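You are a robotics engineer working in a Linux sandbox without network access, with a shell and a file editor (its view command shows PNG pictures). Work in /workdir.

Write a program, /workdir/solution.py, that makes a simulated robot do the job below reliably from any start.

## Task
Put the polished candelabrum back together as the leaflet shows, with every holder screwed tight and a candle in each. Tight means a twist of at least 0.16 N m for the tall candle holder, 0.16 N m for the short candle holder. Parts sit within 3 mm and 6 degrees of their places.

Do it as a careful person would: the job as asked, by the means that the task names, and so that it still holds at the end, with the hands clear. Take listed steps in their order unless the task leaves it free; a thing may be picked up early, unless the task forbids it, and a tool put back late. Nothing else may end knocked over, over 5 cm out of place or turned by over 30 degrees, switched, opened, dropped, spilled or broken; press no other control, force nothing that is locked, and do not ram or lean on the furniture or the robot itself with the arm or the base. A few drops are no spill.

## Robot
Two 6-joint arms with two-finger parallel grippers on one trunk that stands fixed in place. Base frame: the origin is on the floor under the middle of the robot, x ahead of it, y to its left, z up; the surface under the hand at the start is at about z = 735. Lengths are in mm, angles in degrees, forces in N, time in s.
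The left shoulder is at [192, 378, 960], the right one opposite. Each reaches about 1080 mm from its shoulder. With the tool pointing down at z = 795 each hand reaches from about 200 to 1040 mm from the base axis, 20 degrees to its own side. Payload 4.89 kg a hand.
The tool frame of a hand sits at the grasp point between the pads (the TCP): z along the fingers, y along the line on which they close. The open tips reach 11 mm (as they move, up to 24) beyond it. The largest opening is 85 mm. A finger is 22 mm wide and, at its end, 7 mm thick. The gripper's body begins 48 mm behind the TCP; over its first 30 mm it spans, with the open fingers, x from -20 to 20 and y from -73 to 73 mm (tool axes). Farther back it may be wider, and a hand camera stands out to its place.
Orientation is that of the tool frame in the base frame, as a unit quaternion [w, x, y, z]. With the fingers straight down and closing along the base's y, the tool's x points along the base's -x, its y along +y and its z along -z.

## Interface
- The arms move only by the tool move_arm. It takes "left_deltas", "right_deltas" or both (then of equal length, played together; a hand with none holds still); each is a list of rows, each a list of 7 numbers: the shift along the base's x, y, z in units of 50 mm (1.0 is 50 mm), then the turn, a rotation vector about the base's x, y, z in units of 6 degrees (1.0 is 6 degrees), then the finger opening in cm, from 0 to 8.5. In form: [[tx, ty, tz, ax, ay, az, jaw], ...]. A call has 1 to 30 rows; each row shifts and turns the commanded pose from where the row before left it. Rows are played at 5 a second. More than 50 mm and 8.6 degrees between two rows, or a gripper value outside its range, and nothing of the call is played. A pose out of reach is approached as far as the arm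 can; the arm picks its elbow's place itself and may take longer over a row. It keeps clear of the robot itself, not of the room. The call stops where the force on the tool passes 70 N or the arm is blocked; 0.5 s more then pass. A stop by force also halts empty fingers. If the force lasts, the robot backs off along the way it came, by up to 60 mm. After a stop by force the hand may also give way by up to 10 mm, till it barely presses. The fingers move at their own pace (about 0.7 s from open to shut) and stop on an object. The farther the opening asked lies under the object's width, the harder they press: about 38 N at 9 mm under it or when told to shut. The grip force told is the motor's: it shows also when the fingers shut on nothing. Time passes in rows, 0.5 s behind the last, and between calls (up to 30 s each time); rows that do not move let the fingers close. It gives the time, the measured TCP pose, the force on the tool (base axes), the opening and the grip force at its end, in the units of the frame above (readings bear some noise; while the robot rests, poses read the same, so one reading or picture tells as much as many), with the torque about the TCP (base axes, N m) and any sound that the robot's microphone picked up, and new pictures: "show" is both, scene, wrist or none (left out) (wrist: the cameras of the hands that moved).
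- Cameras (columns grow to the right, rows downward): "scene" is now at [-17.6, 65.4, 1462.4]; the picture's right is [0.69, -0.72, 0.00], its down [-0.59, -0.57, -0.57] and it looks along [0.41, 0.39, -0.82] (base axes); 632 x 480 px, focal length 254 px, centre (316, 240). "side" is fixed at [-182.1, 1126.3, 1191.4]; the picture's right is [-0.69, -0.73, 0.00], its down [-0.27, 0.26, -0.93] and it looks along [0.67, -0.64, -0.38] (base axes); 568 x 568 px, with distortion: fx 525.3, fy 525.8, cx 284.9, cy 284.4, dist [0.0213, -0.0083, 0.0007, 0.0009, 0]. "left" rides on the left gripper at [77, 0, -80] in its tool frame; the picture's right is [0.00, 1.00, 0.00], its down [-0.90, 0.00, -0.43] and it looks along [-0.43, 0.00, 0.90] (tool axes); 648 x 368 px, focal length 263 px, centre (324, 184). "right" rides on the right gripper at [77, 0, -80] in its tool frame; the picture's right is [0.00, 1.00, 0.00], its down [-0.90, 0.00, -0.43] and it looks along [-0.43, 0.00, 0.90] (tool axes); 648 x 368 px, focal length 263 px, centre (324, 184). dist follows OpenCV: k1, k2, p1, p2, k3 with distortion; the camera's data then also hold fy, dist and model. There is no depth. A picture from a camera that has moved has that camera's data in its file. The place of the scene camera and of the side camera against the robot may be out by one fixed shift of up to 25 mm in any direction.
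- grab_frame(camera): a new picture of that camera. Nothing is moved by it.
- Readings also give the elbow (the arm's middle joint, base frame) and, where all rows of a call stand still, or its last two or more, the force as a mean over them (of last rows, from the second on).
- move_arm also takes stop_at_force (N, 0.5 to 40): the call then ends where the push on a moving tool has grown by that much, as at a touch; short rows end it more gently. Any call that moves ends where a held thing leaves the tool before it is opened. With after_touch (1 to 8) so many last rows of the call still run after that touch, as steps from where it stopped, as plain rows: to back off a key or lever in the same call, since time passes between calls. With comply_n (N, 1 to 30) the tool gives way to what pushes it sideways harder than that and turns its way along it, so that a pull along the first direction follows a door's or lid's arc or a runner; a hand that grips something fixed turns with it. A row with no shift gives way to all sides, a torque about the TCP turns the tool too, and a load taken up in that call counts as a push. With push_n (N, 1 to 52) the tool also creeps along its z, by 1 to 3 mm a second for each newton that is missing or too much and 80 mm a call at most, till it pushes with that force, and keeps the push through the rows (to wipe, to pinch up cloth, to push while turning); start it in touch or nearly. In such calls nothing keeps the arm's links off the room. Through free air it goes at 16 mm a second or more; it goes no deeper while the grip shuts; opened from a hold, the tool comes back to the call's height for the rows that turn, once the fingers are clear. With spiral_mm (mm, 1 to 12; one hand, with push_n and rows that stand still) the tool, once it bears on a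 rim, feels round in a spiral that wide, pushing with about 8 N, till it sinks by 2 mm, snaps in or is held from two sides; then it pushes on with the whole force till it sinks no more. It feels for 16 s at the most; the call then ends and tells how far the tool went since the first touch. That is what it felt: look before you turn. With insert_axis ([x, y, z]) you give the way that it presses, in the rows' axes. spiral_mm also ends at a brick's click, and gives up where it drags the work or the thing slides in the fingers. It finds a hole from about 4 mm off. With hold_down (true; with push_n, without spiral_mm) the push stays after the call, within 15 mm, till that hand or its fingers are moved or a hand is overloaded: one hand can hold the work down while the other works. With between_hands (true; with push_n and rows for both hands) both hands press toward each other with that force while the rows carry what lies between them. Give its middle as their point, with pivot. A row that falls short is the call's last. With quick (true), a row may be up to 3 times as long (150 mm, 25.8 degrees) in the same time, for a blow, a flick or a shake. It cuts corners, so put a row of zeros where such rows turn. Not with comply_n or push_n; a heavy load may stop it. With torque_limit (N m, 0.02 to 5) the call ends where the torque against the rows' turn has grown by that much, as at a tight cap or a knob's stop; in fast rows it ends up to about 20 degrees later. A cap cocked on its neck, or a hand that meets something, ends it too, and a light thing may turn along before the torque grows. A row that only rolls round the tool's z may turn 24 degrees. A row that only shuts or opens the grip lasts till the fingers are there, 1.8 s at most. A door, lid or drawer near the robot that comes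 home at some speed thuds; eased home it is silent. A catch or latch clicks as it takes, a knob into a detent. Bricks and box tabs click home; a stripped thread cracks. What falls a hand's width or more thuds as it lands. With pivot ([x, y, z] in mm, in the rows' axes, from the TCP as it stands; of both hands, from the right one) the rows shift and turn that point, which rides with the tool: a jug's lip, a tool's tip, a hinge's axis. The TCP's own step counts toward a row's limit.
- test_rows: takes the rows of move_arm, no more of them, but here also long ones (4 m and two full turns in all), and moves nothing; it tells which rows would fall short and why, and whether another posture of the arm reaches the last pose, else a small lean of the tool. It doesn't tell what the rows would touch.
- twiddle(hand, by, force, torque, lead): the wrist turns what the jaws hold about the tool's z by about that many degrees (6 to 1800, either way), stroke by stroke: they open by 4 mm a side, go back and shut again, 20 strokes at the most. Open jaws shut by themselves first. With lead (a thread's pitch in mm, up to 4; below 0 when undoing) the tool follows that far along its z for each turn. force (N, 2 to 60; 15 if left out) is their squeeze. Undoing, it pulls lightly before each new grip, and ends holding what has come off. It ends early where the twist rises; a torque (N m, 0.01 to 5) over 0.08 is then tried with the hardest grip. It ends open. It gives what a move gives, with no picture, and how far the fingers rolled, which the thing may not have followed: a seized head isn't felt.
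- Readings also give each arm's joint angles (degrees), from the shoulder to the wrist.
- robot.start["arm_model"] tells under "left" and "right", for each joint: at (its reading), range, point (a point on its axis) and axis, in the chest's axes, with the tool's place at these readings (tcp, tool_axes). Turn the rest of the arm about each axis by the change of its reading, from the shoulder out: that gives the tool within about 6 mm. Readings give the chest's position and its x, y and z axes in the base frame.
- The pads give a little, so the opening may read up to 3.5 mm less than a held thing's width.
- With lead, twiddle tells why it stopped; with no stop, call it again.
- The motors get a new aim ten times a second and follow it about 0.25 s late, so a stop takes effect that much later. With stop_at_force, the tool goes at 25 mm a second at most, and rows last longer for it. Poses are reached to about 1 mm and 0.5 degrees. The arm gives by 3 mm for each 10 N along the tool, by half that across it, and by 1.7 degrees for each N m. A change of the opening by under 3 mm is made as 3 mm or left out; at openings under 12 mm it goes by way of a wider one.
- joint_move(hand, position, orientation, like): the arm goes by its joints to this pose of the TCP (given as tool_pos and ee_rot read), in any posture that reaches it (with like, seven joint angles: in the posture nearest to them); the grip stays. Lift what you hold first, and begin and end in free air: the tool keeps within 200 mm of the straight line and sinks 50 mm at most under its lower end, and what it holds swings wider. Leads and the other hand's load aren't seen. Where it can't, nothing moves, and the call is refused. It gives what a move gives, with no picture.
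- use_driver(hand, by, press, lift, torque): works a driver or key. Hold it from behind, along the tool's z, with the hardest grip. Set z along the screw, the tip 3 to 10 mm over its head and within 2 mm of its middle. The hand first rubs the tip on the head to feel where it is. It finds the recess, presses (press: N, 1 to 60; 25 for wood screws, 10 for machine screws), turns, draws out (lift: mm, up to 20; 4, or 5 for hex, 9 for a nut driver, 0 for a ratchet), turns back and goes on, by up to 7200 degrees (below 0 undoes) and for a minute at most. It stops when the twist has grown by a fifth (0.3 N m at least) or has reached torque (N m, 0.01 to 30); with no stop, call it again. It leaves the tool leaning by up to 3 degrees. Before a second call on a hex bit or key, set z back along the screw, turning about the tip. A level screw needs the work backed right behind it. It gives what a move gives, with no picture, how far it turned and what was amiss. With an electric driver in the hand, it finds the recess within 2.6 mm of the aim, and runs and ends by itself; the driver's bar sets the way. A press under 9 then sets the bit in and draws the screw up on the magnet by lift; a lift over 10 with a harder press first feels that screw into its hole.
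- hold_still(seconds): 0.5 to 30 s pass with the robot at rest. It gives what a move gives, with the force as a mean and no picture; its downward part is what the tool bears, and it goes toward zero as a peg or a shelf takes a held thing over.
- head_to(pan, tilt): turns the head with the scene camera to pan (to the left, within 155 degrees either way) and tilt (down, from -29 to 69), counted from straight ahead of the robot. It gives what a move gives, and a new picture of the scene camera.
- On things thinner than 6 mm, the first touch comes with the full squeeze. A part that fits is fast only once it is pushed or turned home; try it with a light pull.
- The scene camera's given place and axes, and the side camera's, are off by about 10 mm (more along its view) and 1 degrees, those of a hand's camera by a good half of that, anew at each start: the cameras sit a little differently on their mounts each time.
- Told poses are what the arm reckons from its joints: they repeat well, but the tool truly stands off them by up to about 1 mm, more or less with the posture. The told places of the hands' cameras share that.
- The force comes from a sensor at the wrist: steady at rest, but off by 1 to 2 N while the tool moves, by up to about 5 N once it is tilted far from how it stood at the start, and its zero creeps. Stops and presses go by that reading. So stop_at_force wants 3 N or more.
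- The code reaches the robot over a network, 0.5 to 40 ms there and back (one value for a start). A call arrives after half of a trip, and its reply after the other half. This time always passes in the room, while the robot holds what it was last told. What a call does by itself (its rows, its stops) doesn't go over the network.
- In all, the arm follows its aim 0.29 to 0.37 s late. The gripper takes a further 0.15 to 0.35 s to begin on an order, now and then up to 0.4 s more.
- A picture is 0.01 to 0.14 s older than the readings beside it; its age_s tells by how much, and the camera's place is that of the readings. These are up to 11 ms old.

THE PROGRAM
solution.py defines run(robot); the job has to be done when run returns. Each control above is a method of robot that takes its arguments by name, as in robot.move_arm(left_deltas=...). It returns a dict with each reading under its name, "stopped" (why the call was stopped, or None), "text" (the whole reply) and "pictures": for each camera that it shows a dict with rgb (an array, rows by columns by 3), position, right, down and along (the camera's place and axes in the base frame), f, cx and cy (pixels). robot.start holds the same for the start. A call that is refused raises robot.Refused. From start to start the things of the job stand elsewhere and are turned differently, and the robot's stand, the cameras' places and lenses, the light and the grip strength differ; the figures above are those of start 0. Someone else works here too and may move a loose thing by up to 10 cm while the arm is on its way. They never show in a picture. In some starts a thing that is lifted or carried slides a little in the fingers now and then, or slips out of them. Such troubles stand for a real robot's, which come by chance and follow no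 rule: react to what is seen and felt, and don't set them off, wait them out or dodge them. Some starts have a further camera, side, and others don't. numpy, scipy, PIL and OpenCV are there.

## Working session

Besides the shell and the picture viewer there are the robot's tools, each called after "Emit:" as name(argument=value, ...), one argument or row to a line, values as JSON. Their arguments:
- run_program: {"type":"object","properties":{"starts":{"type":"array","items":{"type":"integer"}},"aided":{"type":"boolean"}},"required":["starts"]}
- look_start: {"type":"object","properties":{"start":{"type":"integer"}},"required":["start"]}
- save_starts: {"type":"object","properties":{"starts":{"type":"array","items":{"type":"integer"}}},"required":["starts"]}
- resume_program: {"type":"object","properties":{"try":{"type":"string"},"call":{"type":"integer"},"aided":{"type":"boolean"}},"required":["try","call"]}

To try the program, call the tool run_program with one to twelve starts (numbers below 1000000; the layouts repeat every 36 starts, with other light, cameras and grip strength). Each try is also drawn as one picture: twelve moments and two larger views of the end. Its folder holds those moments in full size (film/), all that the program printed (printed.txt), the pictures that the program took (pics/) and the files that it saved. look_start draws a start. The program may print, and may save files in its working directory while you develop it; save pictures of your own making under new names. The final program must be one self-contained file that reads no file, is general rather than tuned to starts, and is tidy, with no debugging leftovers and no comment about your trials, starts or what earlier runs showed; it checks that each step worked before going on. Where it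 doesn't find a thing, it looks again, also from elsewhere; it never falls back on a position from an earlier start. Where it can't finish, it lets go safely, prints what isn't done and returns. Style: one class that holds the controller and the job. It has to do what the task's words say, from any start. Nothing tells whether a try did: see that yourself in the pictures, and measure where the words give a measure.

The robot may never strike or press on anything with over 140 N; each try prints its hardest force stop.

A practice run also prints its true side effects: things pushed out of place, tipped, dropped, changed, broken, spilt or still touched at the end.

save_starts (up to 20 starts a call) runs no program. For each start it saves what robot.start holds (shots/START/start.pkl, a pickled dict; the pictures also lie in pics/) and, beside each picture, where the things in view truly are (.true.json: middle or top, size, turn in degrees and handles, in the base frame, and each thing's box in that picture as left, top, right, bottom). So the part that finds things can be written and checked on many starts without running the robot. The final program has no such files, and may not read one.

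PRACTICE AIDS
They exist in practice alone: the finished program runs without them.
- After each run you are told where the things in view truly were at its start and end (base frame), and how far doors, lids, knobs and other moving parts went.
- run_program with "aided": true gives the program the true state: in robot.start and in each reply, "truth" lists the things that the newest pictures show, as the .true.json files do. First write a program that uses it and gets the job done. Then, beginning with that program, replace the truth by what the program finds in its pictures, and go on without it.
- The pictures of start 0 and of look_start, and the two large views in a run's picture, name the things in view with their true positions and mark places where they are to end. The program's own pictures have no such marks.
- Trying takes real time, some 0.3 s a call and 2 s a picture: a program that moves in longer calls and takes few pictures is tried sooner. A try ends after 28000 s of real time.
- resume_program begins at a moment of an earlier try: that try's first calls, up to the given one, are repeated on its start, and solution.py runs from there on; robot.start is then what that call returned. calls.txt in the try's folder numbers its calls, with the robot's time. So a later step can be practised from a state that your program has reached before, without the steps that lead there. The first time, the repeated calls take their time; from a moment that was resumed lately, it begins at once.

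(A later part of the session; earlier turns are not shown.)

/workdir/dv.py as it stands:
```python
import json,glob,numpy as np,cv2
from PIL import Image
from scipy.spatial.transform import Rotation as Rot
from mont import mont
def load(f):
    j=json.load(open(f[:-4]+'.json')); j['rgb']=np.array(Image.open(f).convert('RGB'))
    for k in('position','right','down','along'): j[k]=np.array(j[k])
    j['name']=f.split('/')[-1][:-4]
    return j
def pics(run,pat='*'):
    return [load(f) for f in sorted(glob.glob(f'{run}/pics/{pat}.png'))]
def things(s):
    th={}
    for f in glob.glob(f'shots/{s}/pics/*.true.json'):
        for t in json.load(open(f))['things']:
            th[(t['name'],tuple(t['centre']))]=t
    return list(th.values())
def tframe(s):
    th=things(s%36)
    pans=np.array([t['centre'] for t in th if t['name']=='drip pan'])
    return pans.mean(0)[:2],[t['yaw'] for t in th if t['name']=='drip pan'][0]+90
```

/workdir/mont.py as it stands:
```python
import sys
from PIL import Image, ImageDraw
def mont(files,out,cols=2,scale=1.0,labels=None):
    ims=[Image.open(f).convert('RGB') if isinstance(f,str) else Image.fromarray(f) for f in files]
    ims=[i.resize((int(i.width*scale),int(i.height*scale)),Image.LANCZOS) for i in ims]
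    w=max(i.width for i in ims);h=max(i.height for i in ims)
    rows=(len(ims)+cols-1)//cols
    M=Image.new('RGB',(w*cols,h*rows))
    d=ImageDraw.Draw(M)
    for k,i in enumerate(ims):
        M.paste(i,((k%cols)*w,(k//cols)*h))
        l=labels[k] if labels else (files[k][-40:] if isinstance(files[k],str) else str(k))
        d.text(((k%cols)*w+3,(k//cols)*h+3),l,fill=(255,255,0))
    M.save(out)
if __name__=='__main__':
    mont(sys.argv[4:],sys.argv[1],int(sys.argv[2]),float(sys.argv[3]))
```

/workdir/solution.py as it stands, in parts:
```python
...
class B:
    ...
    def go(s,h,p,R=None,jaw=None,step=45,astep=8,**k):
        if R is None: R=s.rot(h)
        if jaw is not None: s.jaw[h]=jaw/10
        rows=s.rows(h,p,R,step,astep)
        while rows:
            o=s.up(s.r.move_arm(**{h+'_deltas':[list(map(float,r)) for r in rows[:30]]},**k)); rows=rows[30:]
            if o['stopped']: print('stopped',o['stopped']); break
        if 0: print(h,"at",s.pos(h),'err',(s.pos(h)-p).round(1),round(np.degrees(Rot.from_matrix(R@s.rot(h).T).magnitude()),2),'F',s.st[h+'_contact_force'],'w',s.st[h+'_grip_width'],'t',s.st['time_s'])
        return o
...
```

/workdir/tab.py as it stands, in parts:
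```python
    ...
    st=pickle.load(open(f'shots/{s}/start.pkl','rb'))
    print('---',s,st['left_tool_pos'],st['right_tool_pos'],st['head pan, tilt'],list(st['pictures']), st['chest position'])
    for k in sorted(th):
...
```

View /workdir/v/a.png

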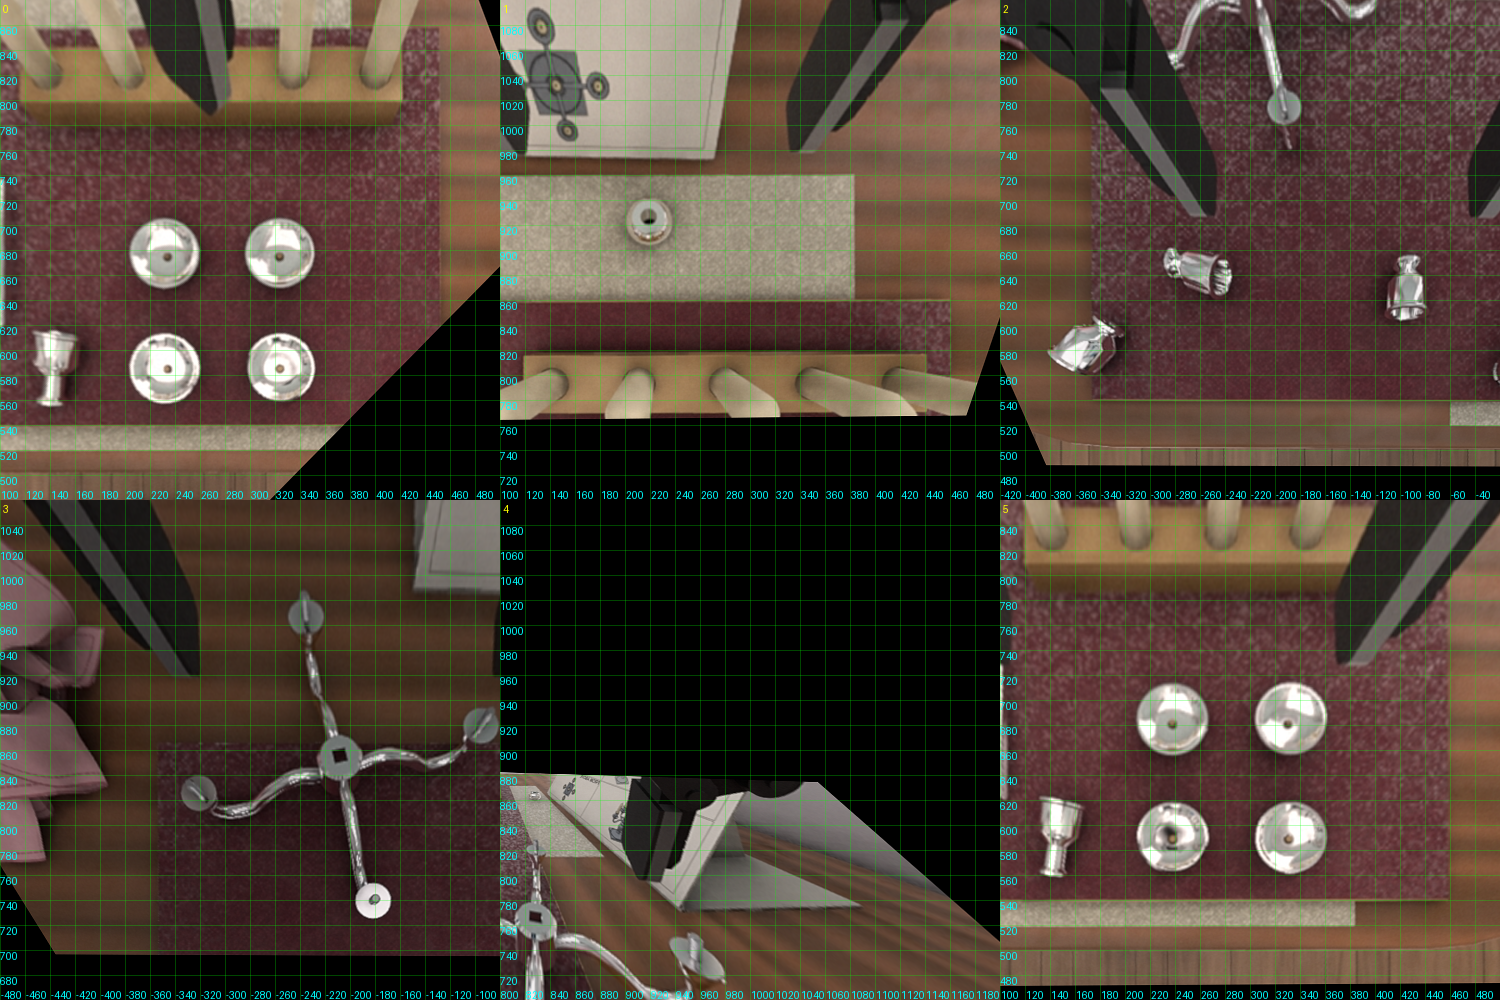

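```bash
cd /workdir; mkdir -p src; cat > src/00_head.py <<'E'
"""Reassembles the candelabrum: column, collar, branch, tall holder, pans, short holders, candles.

Units are mm, degrees and N, in the robot's base frame. A hand pose is (x, y, z, yaw, tilt):
the jaws always close along a level line, and a positive tilt lowers the camera's side.
"""
import itertools
from types import SimpleNamespace

import cv2
import numpy as np
from scipy.optimize import least_squares
from scipy.spatial.transform import Rotation

HANDS = ("left", "right")
UP = np.array([0.0, 0.0, 1.0])

# The hand camera in the tool frame: its place, and its right, down and along as columns.
CAMERA_AT = np.array([77.0, 0.0, -80.0])
CAMERA_AXES = np.array([[0.0, -0.9026, -0.4305], [1.0, 0.0, 0.0], [0.0, -0.4305, 0.9026]])

# The table and the felt mat on it. Mat axes: x away from the robot, y to the left.
TABLE_Z = 735.0
MAT_Z = 743.0
MAT_HALF = np.array([160.0, 400.0])
E
cat > src/10_motion.py <<'E'


class CandelabrumJob:
    def __init__(self, robot):
        self.robot = robot
        self.reading = dict(robot.start)
        self.jaw = {hand: min(85.0, self.reading[f"{hand}_grip_width"]) for hand in HANDS}
        self.arms = {hand: self.measure_arm(hand) for hand in HANDS}
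        self.mount = {hand: np.zeros(6) for hand in HANDS}
        self.held = dict.fromkeys(HANDS)
        self.mat = None
        self.leaflet = None
        self.parts = []

    # ------------------------------------------------------------------ geometry

    @staticmethod
    def wrap(angle):
        return (angle + 180.0) % 360.0 - 180.0

    @staticmethod
    def heading(angle):
        return np.array([np.cos(np.radians(angle)), np.sin(np.radians(angle)), 0.0])

    @staticmethod
    def bearing(vector):
        return float(np.degrees(np.arctan2(vector[1], vector[0])))

    @staticmethod
    def spin(angle):
        return Rotation.from_euler("z", angle, degrees=True).as_matrix()

    @staticmethod
    def tool_axes(pose):
        """The tool's x, y and z as columns, for one pose or an array of them."""
        yaw, tilt = np.radians(pose[..., 3]), np.radians(pose[..., 4])
        c, s, ct, st = np.cos(yaw), np.sin(yaw), np.cos(tilt), np.sin(tilt)
        columns = [(-c * ct, -s * ct, -st), (-s, c, 0 * c), (c * st, s * st, -ct)]
        return np.stack([np.stack(column, -1) for column in columns], -1)

    @staticmethod
    def axes_along(axis):
        """Some right-handed axes whose third is the given one."""
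        side = np.cross(axis, UP if abs(axis[2]) < 0.9 else [0.0, -1.0, 0.0])
        side /= np.linalg.norm(side)
        return np.stack([side, np.cross(axis, side), axis], 1)

    def on_mat(self, x, y, z=MAT_Z):
        return self.mat.centre + self.spin(self.mat.yaw) @ [x, y, z]

    def in_mat_axes(self, points):
        return (points - self.mat.centre) @ self.spin(self.mat.yaw)

    # ------------------------------------------------------------------ kinematics

    def measure_arm(self, hand):
        """Link lengths, bending senses and joint zeros, taken from the robot's arm model."""
        model = self.reading["arm_model"][hand]
        chest = np.array(self.reading["chest position"])
        point, axis = np.array(model["point"]) + chest, np.array(model["axis"])
        tcp, axes = np.array(model["tcp"]) + chest, np.array(model["tool_axes"]).T
        across = axis[1]
        wrist = point[5] + axis[5] * ((point[6] - point[5]) @ axis[5])
        upper, fore = np.cross(across, point[3] - point[1]), np.cross(across, point[4] - point[3])
        used = [0, 1, 3, 4, 5, 6]
        arm = SimpleNamespace(
            root=point[0], tool=np.linalg.norm(tcp - wrist), knuckle=(wrist - point[5]) @ axis[5],
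            upper=np.linalg.norm(upper), fore=np.linalg.norm(fore),
            offsets=(np.array([point[1], point[4], wrist]) - point[0]) @ across,
            side=np.sign(np.cross(wrist - point[0], across)[2]),
            bend=np.sign(np.cross(upper, fore) @ across),
            flip=np.sign(np.cross(across, axes[:, 2]) @ axis[5]),
            senses=np.sign([axis[0][2], 1, axis[3] @ across, axis[4] @ across, 1, axis[6] @ axes[:, 2]]),
            limits=np.array(model["range"])[used], zeros=np.zeros(6))
        arm.zeros = np.array(model["at"])[used] - self.posture(arm, tcp[None], axes[None]).joints[0]
        return arm

    def posture(self, arm, tcp, axes):
        """Joint angles and joint places that bring the tool to the given places and axes."""
        def angle(a, b, about):
            return np.degrees(np.arctan2((np.cross(a, b) * about).sum(-1), (a * b).sum(-1)))

        along = axes[:, :, 2]
        wrist = tcp - arm.tool * along
        out = wrist - arm.root
        lateral = arm.offsets[2] / np.maximum(np.hypot(out[:, 0], out[:, 1]), 1.0)
        swing = np.arctan2(out[:, 1], out[:, 0]) + arm.side * np.arccos(np.clip(lateral, -1, 1))
        across = np.stack([np.cos(swing), np.sin(swing), 0 * swing], 1)
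        pitch = arm.flip * np.cross(across, along)
        pitch /= np.maximum(np.linalg.norm(pitch, axis=1, keepdims=True), 1e-9)
        span = out - arm.knuckle * pitch - arm.offsets[2] * across
        length = np.linalg.norm(span, axis=1, keepdims=True)
        share = (arm.upper ** 2 - arm.fore ** 2 + length ** 2) / (2 * length)
        rise = np.sqrt(np.maximum(arm.upper ** 2 - share ** 2, 0.0))
        upper = (share * span - arm.bend * rise * np.cross(across, span)) / length
        fore = span - upper
        joints = arm.zeros + arm.senses * np.stack([
            np.degrees(swing), angle(UP, upper, across), angle(upper, fore, across),
            angle(fore, pitch, across), angle(across, along, pitch), angle(pitch, axes[:, :, 0], along)], 1)
        middle = arm.limits.mean(1)
        joints = middle + self.wrap(joints - middle)
        slack = np.minimum(joints - arm.limits[:, 0], arm.limits[:, 1] - joints)
        slack[:, 2] = np.minimum(slack[:, 2], joints[:, 2] - 12.0)
        slack[:, 4] = np.minimum(joints[:, 4], 180.0 - joints[:, 4]) - 20.0
        slack[np.abs(lateral) > 0.8] = -1.0
        outer, inner = arm.offsets[0] * across, arm.offsets[1] * across
        chain = [arm.root + outer, arm.root + upper + outer, arm.root + upper + inner,
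                 arm.root + span + inner, wrist - arm.knuckle * pitch, wrist]
        return SimpleNamespace(joints=joints, slack=slack, chain=np.stack(chain, 1))

    def posture_at(self, hand, poses):
        return self.posture(self.arms[hand], poses[:, :3], self.tool_axes(poses))

    # ------------------------------------------------------------------ clearance

    @staticmethod
    def tip_reach(opening):
        """How far the finger tips stand beyond the TCP at this opening."""
        return np.sqrt(57.0 ** 2 - (opening / 2 - 5.5) ** 2) - 32.5

    def hand_balls(self, opening):
        """The hand as balls (x, y, z, radius) in the tool frame."""
        tip, half = self.tip_reach(opening), opening / 2
        balls = [(x, side * (half + y), tip - back, radius) for side in (-1, 1)
                 for xs, y, back, radius in (((-9, 0, 9), 2, 2, 2), ((-9, 0, 9), 5.5, 2, 2),
                                             ((-7, 7), 7, 11, 6.5), ((-7, 7), 7, 21, 6.5),
                                             ((-7, 7), 7, 31, 6.5), ((-8, 8), 10, 44, 10),
                                             ((-8, 8), 25, 48, 11)) for x in xs]
        balls += [(0, side * y, z, radius) for side in (-1, 1) for y, z, radius in (
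            (min(half + 22, 60), -50, 21), (57, -78, 22), (18, -70, 24), (25, -95, 28))]
        balls += [(81, -10, -100, 21), (81, 10, -100, 21), (55, 0, -118, 14),
                  (-43, -18, -100, 22), (-43, 18, -100, 22)]
        balls += [(0, 0, z, 46) for z in (-125, -160, -200)]
        return np.array(balls, float)

    @staticmethod
    def link_balls(chain):
        """The arm's links as balls along the chain of its joints."""
        balls = []
        for link, (count, radius) in enumerate(((6, 66), (2, 66), (7, 50), (3, 56), (3, 54))):
            share = np.linspace(0, 1, count)[None, :, None]
            centres = chain[:, link, None] * (1 - share) + chain[:, link + 1, None] * share
            balls.append(np.concatenate([centres, np.full(centres.shape[:2] + (1,), radius)], 2))
        return np.concatenate(balls, 1)

    def box(self, centre, yaw, half, lean=0.0):
        axes = self.spin(yaw) @ Rotation.from_euler("y", lean, degrees=True).as_matrix()
        return SimpleNamespace(centre=np.array(centre, float), axes=axes, half=np.array(half, float), round=False)

    def rod(self, start, end, radius):
        length = np.linalg.norm(end - start)
        return SimpleNamespace(centre=(start + end) / 2, axes=self.axes_along((end - start) / length),
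                               half=np.array([radius, radius, length / 2]), round=True)

    @staticmethod
    def distance(solids, balls):
        """The gap between each ball and the solid nearest to it."""
        flat = balls.reshape(-1, 4)
        gap = np.full(len(flat), 60.0)
        for solid in solids:
            reach = np.abs(solid.axes) @ solid.half + 60.0
            near = np.flatnonzero((np.abs(flat[:, :3] - solid.centre) < reach + flat[:, 3:]).all(1))
            local = np.abs((flat[near, :3] - solid.centre) @ solid.axes)
            if solid.round:
                local[:, 0], local[:, 1] = np.hypot(local[:, 0], local[:, 1]), -1e3
            local -= solid.half
            signed = np.linalg.norm(np.maximum(local, 0), axis=1) + np.minimum(local.max(1), 0)
            gap[near] = np.minimum(gap[near], signed - flat[near, 3])
        return gap.reshape(balls.shape[:-1])

    def robot_solids(self, hand):
        """The robot's own stand and head post, this arm's shoulder and the whole other arm."""
        other = self.other(hand)
        pose = self.pose(other)
        chain = self.posture_at(other, pose[None]).chain[0]
        stand = [self.box((0, 0, 740), 0, (140, 570, 62)), self.box((-60, 0, 1170), 0, (90, 70, 370))]
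        stand += [self.rod(arm.root - 160 * UP, arm.root + 70 * UP, 72) for arm in self.arms.values()]
        arm = [self.rod(a, b, 85) for a, b in zip(chain, chain[1:])] + [self.rod(chain[-1], pose[:3], 120)]
        return stand, arm

    def clearance(self, hand, poses, opening, solids, load=None):
        """For each pose, the least gap between arm, hand or load and anything else; -99 out of reach."""
        posture = self.posture_at(hand, poses)
        reachable = posture.slack.min(1) > 4.0
        gaps = np.full(len(poses), -99.0)
        if not reachable.any():
            return gaps
        local = self.hand_balls(opening)
        local[:, 3] += np.where(local[:, 3] > 12, 4.0, 0.0)
        if load is not None:
            local = np.vstack([local, load])
        poses = poses[reachable]
        balls = np.repeat(local[None], len(poses), 0)
        balls[..., :3] = poses[:, None, :3] + local[:, :3] @ self.tool_axes(poses).transpose(0, 2, 1)
        links = self.link_balls(posture.chain[reachable])
        stand, other_arm = self.robot_solids(hand)
        own = [self.rod(chain[0], chain[1], 62) for chain in posture.chain[reachable]]
        gaps[reachable] = np.min([
            self.distance(solids + stand + other_arm, balls).min(1),
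            self.distance(solids + other_arm, links).min(1),
            self.distance(stand, links[:, -6:]).min(1),
            self.gap_to_upper_arm(posture.chain[reachable], balls)], 0)
        return gaps

    @staticmethod
    def gap_to_upper_arm(chain, balls):
        start, step = chain[:, None, 0], (chain[:, 1] - chain[:, 0])[:, None]
        share = np.clip(((balls[..., :3] - start) * step).sum(-1) / (step * step).sum(-1), 0, 1)
        apart = np.linalg.norm(balls[..., :3] - start - share[..., None] * step, axis=-1)
        return (apart - balls[..., 3]).min(1) - 66.0

    # ------------------------------------------------------------------ moving

    @staticmethod
    def other(hand):
        return HANDS[1 - HANDS.index(hand)]

    def command(self, control, **arguments):
        reply = getattr(self.robot, control)(**arguments)
        self.reading.update(reply)
        return reply

    def measured_axes(self, hand):
        w, x, y, z = self.reading[f"{hand}_ee_rot"]
        return Rotation.from_quat([x, y, z, w]).as_matrix()

    def pose(self, hand):
        axes = self.measured_axes(hand)
        yaw = self.bearing(axes[:, 1]) - 90.0
        tilt = np.degrees(np.arctan2(axes[:, 2] @ self.heading(yaw), -axes[2, 2]))
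        return np.array([*self.reading[f"{hand}_tool_pos"], self.wrap(yaw), tilt])

    @staticmethod
    def raised(pose, by):
        return pose + [0, 0, by, 0, 0]

    @staticmethod
    def subdivide(way, step, eased=False):
        """Poses along a polyline of poses, at most step mm and 8 degrees apart."""
        poses = [way[0]]
        for a, b in zip(way, way[1:]):
            need = max(np.linalg.norm((b - a)[:3]) / step, np.linalg.norm((b - a)[3:]) / 8.0)
            count = max(1, int(np.ceil(need)))
            weights = np.array([0.4, 0.8] + [1.0] * (count - 2) + [0.8, 0.4] if eased and count > 1 else [1.0] * count)
            poses += list(a + np.cumsum(weights)[:, None] / weights.sum() * (b - a))
            if eased and b is not way[-1]:
                poses.append(b)
        return np.array(poses)

    def follow(self, hand, way, step=40.0, **options):
        """Plays straight legs from where the hand is through the given poses. True unless stopped."""
        poses = self.subdivide([self.pose(hand)] + list(way), step, eased=True)
        axes = self.tool_axes(poses)
        axes[0] = self.measured_axes(hand)
        turns = Rotation.from_matrix(axes[1:] @ axes[:-1].transpose(0, 2, 1)).as_rotvec(degrees=True)
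        rows = np.column_stack([np.diff(poses[:, :3], axis=0) / 50.0, turns / 6.0,
                                np.full(len(turns), self.jaw[hand] / 10.0)])
        for first in range(0, len(rows), 30):
            reply = self.command("move_arm", **{f"{hand}_deltas": rows[first:first + 30].tolist()}, **options)
            if reply["stopped"]:
                return False
        return True

    def near_yaw(self, hand, pose):
        """The same pose, with its yaw counted from the hand's present one."""
        yaw = self.pose(hand)[3]
        return np.array([*pose[:3], yaw + self.wrap(pose[3] - yaw), pose[4]])

    def slide(self, hand, pose, step=20.0, **options):
        return self.follow(hand, [self.near_yaw(hand, pose)], step, **options)

    def set_jaw(self, hand, opening):
        self.jaw[hand] = float(np.clip(opening, 0.0, 85.0))
        self.command("move_arm", **{f"{hand}_deltas": [[0.0] * 6 + [self.jaw[hand] / 10.0]]})
        return self.reading[f"{hand}_grip_width"]

    def ways(self, hand, start, goal):
        """Possible routes between two poses, the simplest first."""
        root = self.arms[hand].root
        out = (start[:3] + goal[:3]) / 2 - root
        for height in (None, 900.0, 960.0, 1020.0, 1080.0, 1140.0):
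            if height is None:
                yield [goal]
                height = max(start[2], goal[2])
            elif height < max(start[2], goal[2]):
                continue
            first, last = self.raised(start, height - start[2]), self.raised(goal, height - goal[2])
            yield [first, last, goal]
            for radius, swing in itertools.product((560.0, 400.0, 700.0), (0.0, 25.0, -25.0)):
                place = root + radius * self.heading(self.bearing(out) + swing)
                via = np.array([place[0], place[1], height, (start[3] + goal[3]) / 2, 0.0])
                yield [first, via, last, goal]
                yield [self.raised(start, 30.0), via, self.raised(goal, 30.0), goal]

    def route(self, hand, goal):
        """A route to the goal that keeps the joints in range and clear of everything, or None."""
        start, goal = self.pose(hand), self.near_yaw(hand, goal)
        solids, load = self.solids(), self.load_balls(hand)
        opening = self.reading[f"{hand}_grip_width"]
        ends = self.clearance(hand, np.array([start, goal]), opening, solids, load)
        if ends[1] < 0:
            return None
        roll = np.diff(self.posture_at(hand, np.array([start, goal])).joints[:, 5])[0]
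        direct = self.posture_at(hand, self.subdivide([start, goal], 25.0)).joints[:, 5]
        goal[3] += 360.0 * np.round((roll - self.wrap(np.diff(direct)).sum()) / 360.0) * -self.arms[hand].senses[5]
        for way in self.ways(hand, start, goal):
            poses = self.subdivide([start] + way, 15.0)
            posture = self.posture_at(hand, poses)
            if np.abs(np.diff(posture.joints, axis=0)).max() > 25.0 or posture.slack[2:].min(initial=9.0) <= 4.0:
                continue
            from_ends = [gap - 2.0 + 0.3 * np.linalg.norm(poses[:, :3] - end[:3], axis=1)
                         for gap, end in zip(ends, (start, goal))]
            needed = np.minimum(np.minimum(*from_ends), 22.0)
            if (self.clearance(hand, poses, opening, solids, load) >= needed)[1:].all():
                return way
        return None

    def travel(self, hand, goal, way=None):
        """Brings the hand through free air to the goal."""
        way = way or self.route(hand, goal)
        if way is None:
            raise RuntimeError(f"no clear way for the {hand} hand")
        if not self.follow(hand, way, 30.0 if self.held[hand] else 45.0):
            raise RuntimeError(f"the {hand} hand was stopped on its way")
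        if np.linalg.norm(self.pose(hand)[:3] - goal[:3]) > 6.0:
            raise RuntimeError(f"the {hand} hand fell short")

    def rest_pose(self, hand):
        """A pose high beside the robot, where this arm leaves the table to the other."""
        root, outward = self.arms[hand].root, 1.0 if hand == "left" else -1.0
        swing = outward * np.clip(outward * self.bearing(self.mat.centre - root) + 75.0, 20.0, 100.0)
        place = root + 400.0 * self.heading(swing)
        return np.array([place[0], place[1], 1130.0, swing, 0.0])

    def rest(self, hand):
        goal = self.rest_pose(hand)
        if np.linalg.norm(self.pose(hand)[:3] - goal[:3]) > 20.0:
            self.travel(hand, goal)
E
sed -i '/own = \[self.rod(chain\[0\]/d' src/10_motion.py
cat > src/20_see.py <<'E'

    # ------------------------------------------------------------------ pictures

    def picture(self, camera):
        """A new picture, with the camera's place as told and the hand's pose beside it."""
        data = self.robot.grab_frame(camera=camera)["pictures"][camera]
        left, _, right = np.linalg.svd(np.stack([data["right"], data["down"], data["along"]], 1))
        view = SimpleNamespace(camera=camera, rgb=np.asarray(data["rgb"]), focal=float(data["f"]),
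                               middle=np.array([data["cx"], data["cy"]]) - 0.5,
                               told_at=np.array(data["position"], float), told_axes=left @ right, opening=None)
        if camera in HANDS:
            view.opening = self.reading[f"{camera}_grip_width"]
            view.tcp, view.tool = self.pose(camera)[:3], self.measured_axes(camera)
        return self.aim(view, self.mount.get(camera, np.zeros(6)))

    @staticmethod
    def aim(view, mount):
        """Corrects the camera's told place and axes for the way it sits on its mount."""
        view.at = view.told_at + view.told_axes @ mount[:3]
        view.axes = view.told_axes @ Rotation.from_rotvec(mount[3:6], degrees=True).as_matrix()
        return view

    @staticmethod
    def project(view, points):
        local = (points - view.at) @ view.axes
        return view.middle + view.focal * local[..., :2] / np.maximum(local[..., 2:], 1.0)

    @staticmethod
    def rays(view, pixels):
        flat = (pixels - view.middle) / view.focal
        rays = np.concatenate([flat, np.ones(flat.shape[:-1] + (1,))], -1) @ view.axes.T
        return rays / np.linalg.norm(rays, axis=-1, keepdims=True)

    def unproject(self, view, pixels, z):
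        rays = self.rays(view, pixels)
        return view.at + rays * (z - view.at[2]) / np.minimum(rays[..., 2:], -1e-3)

    def sample(self, view, image, points, kind=cv2.INTER_LINEAR):
        """The image's values where the points (rows by columns by 3) appear; zero outside it."""
        pixels = np.clip(self.project(view, points), -9.0, 9999.0).astype(np.float32)
        return cv2.remap(image, pixels[..., 0], pixels[..., 1], kind)

    def grid(self, centre, yaw, half, pitch):
        """A level grid of points: rows run along the heading, columns to its left."""
        x, y = (np.arange(-h, h + pitch / 2, pitch) for h in half)
        return centre + x[:, None, None] * self.heading(yaw) + y[None, :, None] * self.heading(yaw + 90.0)

    def unhidden(self, view):
        """1 where the picture shows something other than its own hand's fingers."""
        mask = np.ones(view.rgb.shape[:2], np.uint8)
        if view.opening is not None:
            tip, half = self.tip_reach(view.opening), view.opening / 2
            blocks = (((12, -1, 14, tip + 1), (12, -1, 14, tip - 38)),
                      ((15, -2, 22, tip - 35), (18, -2, 36, tip - 46)),
                      ((18, -2, 36, tip - 44), (21, -half, 75 - half, -50)),
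                      ((21, -half, 75 - half, -47), (21, -half, 75 - half, -80)))
            for side, block in itertools.product((-1, 1), blocks):
                corners = np.array([(x, side * (half + y), z) for wide, inner, outer, z in block
                                    for x in (-wide, wide) for y in (inner, outer)])
                pixels = self.project(view, view.tcp + corners @ view.tool.T)
                cv2.fillConvexPoly(mask, cv2.convexHull(np.round(pixels).astype(np.int32)), 0)
        return cv2.erode(mask, np.ones((5, 5), np.uint8), borderValue=0)

    @staticmethod
    def feltness(rgb, blur):
        """Above about 0.25 on the wine-red felt, near zero or below on wood, metal and paper."""
        logs = np.log(cv2.GaussianBlur(rgb.astype(np.float32), (0, 0), blur) + 6.0)
        red, blue = logs[..., 0] - logs[..., 1], logs[..., 2] - logs[..., 1]
        return np.minimum(red + blue, 0.3 + 5.0 * blue)

    # ------------------------------------------------------------------ the table

    def find_mat(self, views):
        """The felt rectangle's middle and heading, and how well it stands out, from any pictures."""
        pitch, middle = 6.0, np.array([600.0, 0.0, MAT_Z])
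        points = self.grid(middle, 0.0, (1020.0, 1320.0), pitch)
        felt = np.max([self.sample(view, self.feltness(view.rgb, 1.5) * self.unhidden(view), points)
                       for view in views], 0)
        felt = np.clip((felt - 0.15) / 0.25, 0.0, 1.0).astype(np.float32)
        inner = (2 * MAT_HALF[::-1] / pitch).astype(int)
        outer = inner + 14
        rows, columns = felt.shape
        best = (-1.0, None, None)
        for yaw in np.arange(-90.0, 90.0, 1.5):
            turn = cv2.getRotationMatrix2D(((columns - 1) / 2, (rows - 1) / 2), -yaw, 1.0)
            turned = cv2.warpAffine(felt, turn, (columns, rows))
            within, around = (cv2.boxFilter(turned, -1, tuple(size), normalize=False) for size in (inner, outer))
            score = (within - 1.5 * (around - within)) / inner.prod()
            _, peak, _, (column, row) = cv2.minMaxLoc(score)
            if peak > best[0]:
                offset = pitch * np.array([row - (rows - 1) / 2, column - (columns - 1) / 2, 0.0])
                best = (peak, middle + self.spin(yaw) @ offset, yaw)
        score, centre, yaw = best
        if centre @ self.heading(yaw) < 0:
            yaw = self.wrap(yaw + 180.0)
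        return SimpleNamespace(centre=centre * [1, 1, 0], yaw=yaw, score=score)

    def felt_matches(self, views, centre, search):
        """Pairs of pixels that show the same bit of the felt's grain in two pictures."""
        points = self.grid(centre, 0.0, (190.0, 190.0), 1.0)
        grains, usable = [], []
        for view in views:
            grey = self.sample(view, view.rgb.astype(np.float32).mean(2), points, cv2.INTER_CUBIC)
            grains.append(cv2.GaussianBlur(grey, (0, 0), 0.7) - cv2.GaussianBlur(grey, (0, 0), 3.0))
            felt = self.sample(view, self.feltness(view.rgb, 2.0) * self.unhidden(view), points) > 0.2
            usable.append(cv2.erode(felt.astype(np.uint8), np.ones((31, 31), np.uint8), borderValue=0))
        matches, wide = [], 14 + search
        for a, b in itertools.combinations(range(len(views)), 2):
            found = []
            for row, column in itertools.product(range(wide, len(points) - wide, 16), repeat=2):
                if not (usable[a][row, column] and usable[b][row, column]):
                    continue
                fit = cv2.matchTemplate(grains[b][row - wide:row + wide + 1, column - wide:column + wide + 1],
                                        grains[a][row - 14:row + 15, column - 14:column + 15], cv2.TM_CCOEFF_NORMED)
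                _, peak, _, (u, v) = cv2.minMaxLoc(fit)
                if peak > 0.45 and 0 < min(u, v) and max(u, v) < 2 * search:
                    shift = [v + self.peak_offset(*fit[v - 1:v + 2, u]) - search,
                             u + self.peak_offset(*fit[v, u - 1:u + 2]) - search, 0.0]
                    found.append([points[row, column], points[row, column] + shift])
            if len(found) >= 6:
                found = np.array(found)
                shifts = found[:, 1] - found[:, 0]
                agreed = np.linalg.norm(shifts - np.median(shifts, 0), axis=1) < 1.0 + search / 5
                if agreed.sum() >= max(6, len(found) / 2):
                    matches.append((views[a], self.project(views[a], found[agreed, 0]),
                                    views[b], self.project(views[b], found[agreed, 1])))
        return matches

    @staticmethod
    def peak_offset(before, peak, after):
        return 0.5 * (before - after) / np.minimum(before + after - 2 * peak, -1e-9)

    def fit_mount(self, views, centre):
        """How the camera sits on its hand, such that its pictures agree on the felt; None if unsure."""
        def misfit(mount):
            for view in views:
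                self.aim(view, mount)
            apart = [(self.unproject(a, in_a, MAT_Z) - self.unproject(b, in_b, MAT_Z))[:, :2].ravel()
                     for a, in_a, b, in_b in matches]
            return np.concatenate(apart + [mount / [20, 20, 20, 1.5, 1.5, 1.5]])

        mount = self.mount[views[0].camera]
        for search in (24, 4):
            matches = self.felt_matches([self.aim(view, mount) for view in views], centre, search)
            if len(matches) < 4:
                return None
            fit = least_squares(misfit, mount, loss="soft_l1", f_scale=0.3)
            mount = fit.x
        misfit(mount)
        self.note('mount', mount.round(2), 'pairs', len(matches), 'n', len(fit.fun) // 2, 'res', np.median(np.abs(fit.fun)).round(2))  #DEV
        return mount if np.median(np.abs(fit.fun)) < 0.5 else None

    def view_poses(self, target, distance, yaws, pitches):
        """Hand poses from which the camera looks at the target, by heading and pitch."""
        poses = np.array([[0.0, 0.0, 0.0, yaw, 64.5 - pitch] for yaw in yaws for pitch in pitches])
        poses[:, :3] = target - self.tool_axes(poses) @ (CAMERA_AT + distance * CAMERA_AXES[:, 2])
        return poses

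    def look_from(self, hand, poses, costs):
        """Takes a picture from the cheapest of the poses that the hand can get to; None if there is none."""
        self.rest(self.other(hand))
        gaps = self.clearance(hand, poses, self.reading[f"{hand}_grip_width"], self.solids(), self.load_balls(hand))
        for index in [index for index in np.argsort(costs) if gaps[index] > 12.0][:6]:
            way = self.route(hand, poses[index])
            if way:
                self.travel(hand, poses[index], way)
                return self.picture(hand)
        return None

    def calibrate(self, hand):
        """Looks at the felt from several sides to learn how this hand's camera sits."""
        root = self.arms[hand].root
        spots = [self.on_mat(x, y) for x in (-70.0, 0.0) for y in (-300.0, -200.0, 180.0, 260.0)]
        spots.sort(key=lambda spot: abs(np.linalg.norm((spot - root)[:2]) - 560.0))
        taken = []
        for spot in spots[:3]:
            ahead, views = self.bearing(spot - root), []
            for turn, pitch, distance in ((-80, 64, 300), (-20, 50, 290), (20, 88, 290), (80, 64, 270)):
                poses = self.view_poses(spot, distance, ahead + turn + np.arange(-30, 31, 10),
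                                        pitch + np.arange(-18, 10, 9))
                views.append(self.look_from(hand, poses, np.hypot(poses[:, 3] - ahead - turn,
                                                                  3 * (64.5 - poses[:, 4] - pitch))))
            taken += [view for view in views if view]
            mount = self.fit_mount(taken, spot) if taken else None
            if mount is not None:
                self.mount[hand] = mount
                return taken
        raise RuntimeError(f"the {hand} camera could not be calibrated on the felt")
E
cat > dev/collect.py <<'E'

    def note(self,*a): print(f"[{self.reading['time_s']:.0f}]",*a)
    def load_balls(self,hand): return None
    def solids(self):
        y=self.mat.yaw
        return [self.box(self.on_mat(100,0,700),y,(320,600,35)),self.box(self.on_mat(0,0,735),y,(160,400,8)),
          self.box(self.on_mat(100,-220,795),y,(25,145,55)),self.rod(self.on_mat(-25,0),self.on_mat(-25,0,890),20),
          self.box(self.on_mat(0,0,770),y,(260,450,33)),
          self.box(self.on_mat(235+75+20,50,735+130),y,(20,400,160),30)]
    def collect(self):
        import pickle
        self.mat=self.find_mat([self.picture('scene')]); self.note(self.mat)
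        truth={(t['name'],tuple(t['centre'])):t for t in self.robot.start['truth']}
        for h in HANDS: self.rest(h)
        V={'scene':self.picture('scene')}
        self.mat=self.find_mat([V['scene']]); self.note(self.mat)
        V['survey']=[];V['close']=[]
        for h in HANDS[::-1]:
            try: V['cal'+h]=self.calibrate(h)
            except RuntimeError as e: self.note(e)
        for x,y in ((-90,-220),(170,-200),(170,40),(-90,40),(-90,300),(120,300)):
            t=self.on_mat(x,y); 
            for h in sorted(HANDS,key=lambda h:abs(np.linalg.norm((t-self.arms[h].root)[:2])-500)):
                poses=self.view_poses(t,310,self.mat.yaw+np.arange(-90,91,15),(55,64,72,80))
                v=self.look_from(h,poses,np.hypot(poses[:,3]-self.mat.yaw,3*(64.5-poses[:,4]-72)))
                if v: V['survey'].append(v); break
            else: self.note('no survey view',x,y)
        L=[t for t in truth.values() if 'pan' not in t['name'] and 'ivory' not in t['name']]
        L+=[t for t in truth.values() if 'pan' in t['name']][:1]+[t for t in truth.values() if 'ivory' in t['name']][:1]
        L.sort(key=lambda t:-self.in_mat_axes(np.array(t['centre']))[1])
        for t in L:
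            c=np.array(t['centre'],float)
            for k,(dy,pit) in enumerate(((-35,80),(35,64))):
              for h in sorted(HANDS,key=lambda h:abs(np.linalg.norm((c-self.arms[h].root)[:2])-500)):
                poses=np.vstack([self.view_poses(c,d,self.mat.yaw+np.arange(-120,121,15),(55,64,72,80,88)) for d in (185,230)])
                v=self.look_from(h,poses,np.hypot(poses[:,3]-self.mat.yaw-dy,3*(64.5-poses[:,4]-pit))+poses[:,2]*2)
                if v: V['close'].append((t,v)); break
              else: self.note('no close view',t)
        V['mount']=self.mount;V['mat']=self.mat;V['truth']=list(truth.values())
        def pack(v):
            if isinstance(v,SimpleNamespace) and hasattr(v,'rgb'): v.rgb=cv2.imencode('.png',v.rgb)[1]
            elif isinstance(v,(list,tuple)): [pack(a) for a in v]
        pack(list(V.values()))
        pickle.dump(V,open('data.pkl','wb'))
def run(robot):
    CandelabrumJob(robot).collect()
E
cat src/00_head.py src/10_motion.py src/20_see.py dev/collect.py > solution.py
cat > t1.py <<'E'
import pickle,time,numpy as np,solution as S
from dv import *
class Fake:
    def __init__(s,n): s.start=pickle.load(open(f'shots/{n}/start.pkl','rb'))
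    def grab_frame(s,camera): return s.start
np.set_printoptions(precision=1,suppress=True)
if __name__=='__main__':
  for n in list(range(0,36,1))+[100,101,102,103]:
    J=S.CandelabrumJob(Fake(n)); t=time.time()
    e=[abs(J.posture_at(h,J.pose(h)[None]).joints[0]-np.array(J.reading[h+'_joint angles'])[[0,1,3,4,5,6]]).max() for h in S.HANDS]
    m=J.find_mat([J.picture('scene')]); c,a=tframe(n); c=np.r_[c,0]+J.spin(a)@[72.5,227.5,0]
    print(n,np.array(e),J.spin(-a)@(m.centre-c),m.yaw-a,round(m.score,2),round(time.time()-t,2))
  J=S.CandelabrumJob(Fake(5))
  print(J.posture_at('left',np.array([[600.2,300.1,1050.1,-45,0]])).joints,'[-1.6, 7.3, 0.0, 96.0, 103.6, 89.8, -46.5]')
  print(J.posture_at('right',np.array([[674.4,-53.1,919.8,45,0]])).joints,'[20.1, 34.5, 0.0, 77.7, 112.1, 90.0, -24.9]')
  print(J.arms)
E
python3 t1.py
```

```text
0 [0.1 0.1] [-24. -39.   0.] 0.0 0.39 0.14
1 [0.1 0. ] [-18.1  21.3   0. ] 0.0 0.56 0.15
2 [0.2 0. ] [34.3 10.6  0. ] 0.0 0.57 0.14
3 [0.1 0.1] [-9.3 -0.7  0. ] -1.5 0.59 0.14
4 [0.1 0.1] [16.3 -8.8  0. ] 0.0 0.54 0.14
5 [0.1 0.1] [-16.  11.   0.] 0.0 0.57 0.13
6 [0.1 0.1] [ 29.3 -23.6   0. ] -1.5 0.6 0.14
7 [0.1 0.1] [-16.   1.   0.] 0.0 0.66 0.13
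8 [0.1 0.1] [10.  5.  0.] 0.0 0.47 0.13
9 [0.1 0.1] [  7.5 -34.1   0. ] -1.5 0.57 0.13
10 [0.1 0.1] [-18.5 -33.8   0. ] 1.5 0.61 0.13
11 [0.1 0.1] [ -3.3 -26.8   0. ] 0.0 0.6 0.13
12 [0.1 0.1] [-7.7 45.2  0. ] 0.0 0.53 0.14
13 [0.2 0.1] [15.3 -2.   0. ] -1.5 0.63 0.14
14 [0.1 0.1] [  -1.8 -150.9    0. ] 1.5 0.35 0.14
15 [0.  0.1] [20.1 13.   0. ] 0.0 0.65 0.14
16 [0.1 0. ] [20.5  1.4  0. ] 0.0 0.63 0.13
17 [0.1 0.1] [  -5.3 -170.3    0. ] 1.5 0.28 0.13
18 [0.1 0.1] [-16.   1.   0.] 0.0 0.61 0.13
19 [0.1 0. ] [0.7 4.5 0. ] -1.5 0.64 0.13
20 [0.  0.1] [-10.   11.4   0. ] 0.0 0.26 0.14
21 [0.  0.1] [ -5.8 -14.3   0. ] 0.0 0.66 0.13
22 [0.1 0.1] [-13.   -3.2   0. ] -1.5 0.56 0.14
23 [0.1 0.1] [-17.8   0.7   0. ] 1.5 0.3 0.14
24 [0.1 0.1] [ -9.7 -27.2   0. ] 1.5 0.56 0.13
25 [0.1 0.1] [12.5 -6.6  0. ] 0.0 0.53 0.14
26 [0.1 0. ] [-24.  21.   0.] 0.0 0.52 0.14
27 [0.1 0.2] [-10.  -17.1   0. ] 1.5 0.55 0.13
28 [0.1 0.1] [-16.   -0.6   0. ] 0.0 0.56 0.13
29 [0.1 0.1] [-10.2 -21.6   0. ] -1.5 0.6 0.13
30 [0.1 0.1] [-13.8  -2.8   0. ] 0.0 0.63 0.13
31 [0. 0.] [   8. -329.    0.] 0.0 0.26 0.14
32 [0.  0.1] [-12.9   2.8   0. ] -1.5 0.6 0.14
33 [0.1 0.1] [-19.7   9.1   0. ] 0.0 0.59 0.13
34 [0.1 0.1] [-30.8 -13.    0. ] 1.5 0.64 0.13
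35 [0.  0.1] [-5.4 -3.5  0. ] -1.5 0.65 0.13
100 [0.1 0.1] [-10.    5.4   0. ] 0.0 0.52 0.14
101 [0.1 0.1] [18.5 -0.6  0. ] 0.0 0.57 0.14
102 [0.  0.2] [ -4.5 -20.3   0. ] 1.5 0.64 0.13
103 [0.  0.1] [ 14. -23.   0.] 0.0 0.33 0.13
[[ -1.5   7.5  95.7 103.1  90.  -46.5]] [-1.6, 7.3, 0.0, 96.0, 103.6, 89.8, -46.5]
[[ 20.1  34.4  77.8 112.3  90.  -24.9]] [20.1, 34.5, 0.0, 77.7, 112.1, 90.0, -24.9]
{'left': namespace(root=array([ 59.9, 419.9, 959.9]), tool=np.float64(242.0500105635077), knuckle=np.float64(99.95208443201398), upper=np.float64(424.999685653212), fore=np.float64(392.09610644382593), offsets=array([-138.,   -7., -134.]), side=np.float64(1.0), bend=np.float64(1.0), flip=np.float64(-1.0), senses=array([-1.,  1.,  1., -1.,  1., -1.]), limits=array([[-170.,  170.],
       [ -95.,  112.],
       [   2.,  164.],
       [ -66.,  273.],
       [-170.,  170.],
       [-175.,  175.]]), zeros=array([ 90.,   0.,   0.,  90., 180., 180.])), 'right': namespace(root=array([  59.9, -420.1,  959.9]), tool=np.float64(242.04024046596737), knuckle=np.float64(-99.99981988716058), upper=np.float64(425.0046198789661), fore=np.float64(392.0298222854506), offsets=array([138.,   7., 134.]), side=np.float64(1.0), bend=np.float64(1.0), flip=np.float64(1.0), senses=array([ 1.,  1.,  1., -1.,  1.,  1.]), limits=array([[-170.,  170.],
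       [ -95.,  112.],
       [   2.,  164.],
       [ -66.,  273.],
       [-170.,  170.],
       [-175.,  175.]]), zeros=array([-90.,   0.,  -0., -90.,   0.,   0.]))}
```

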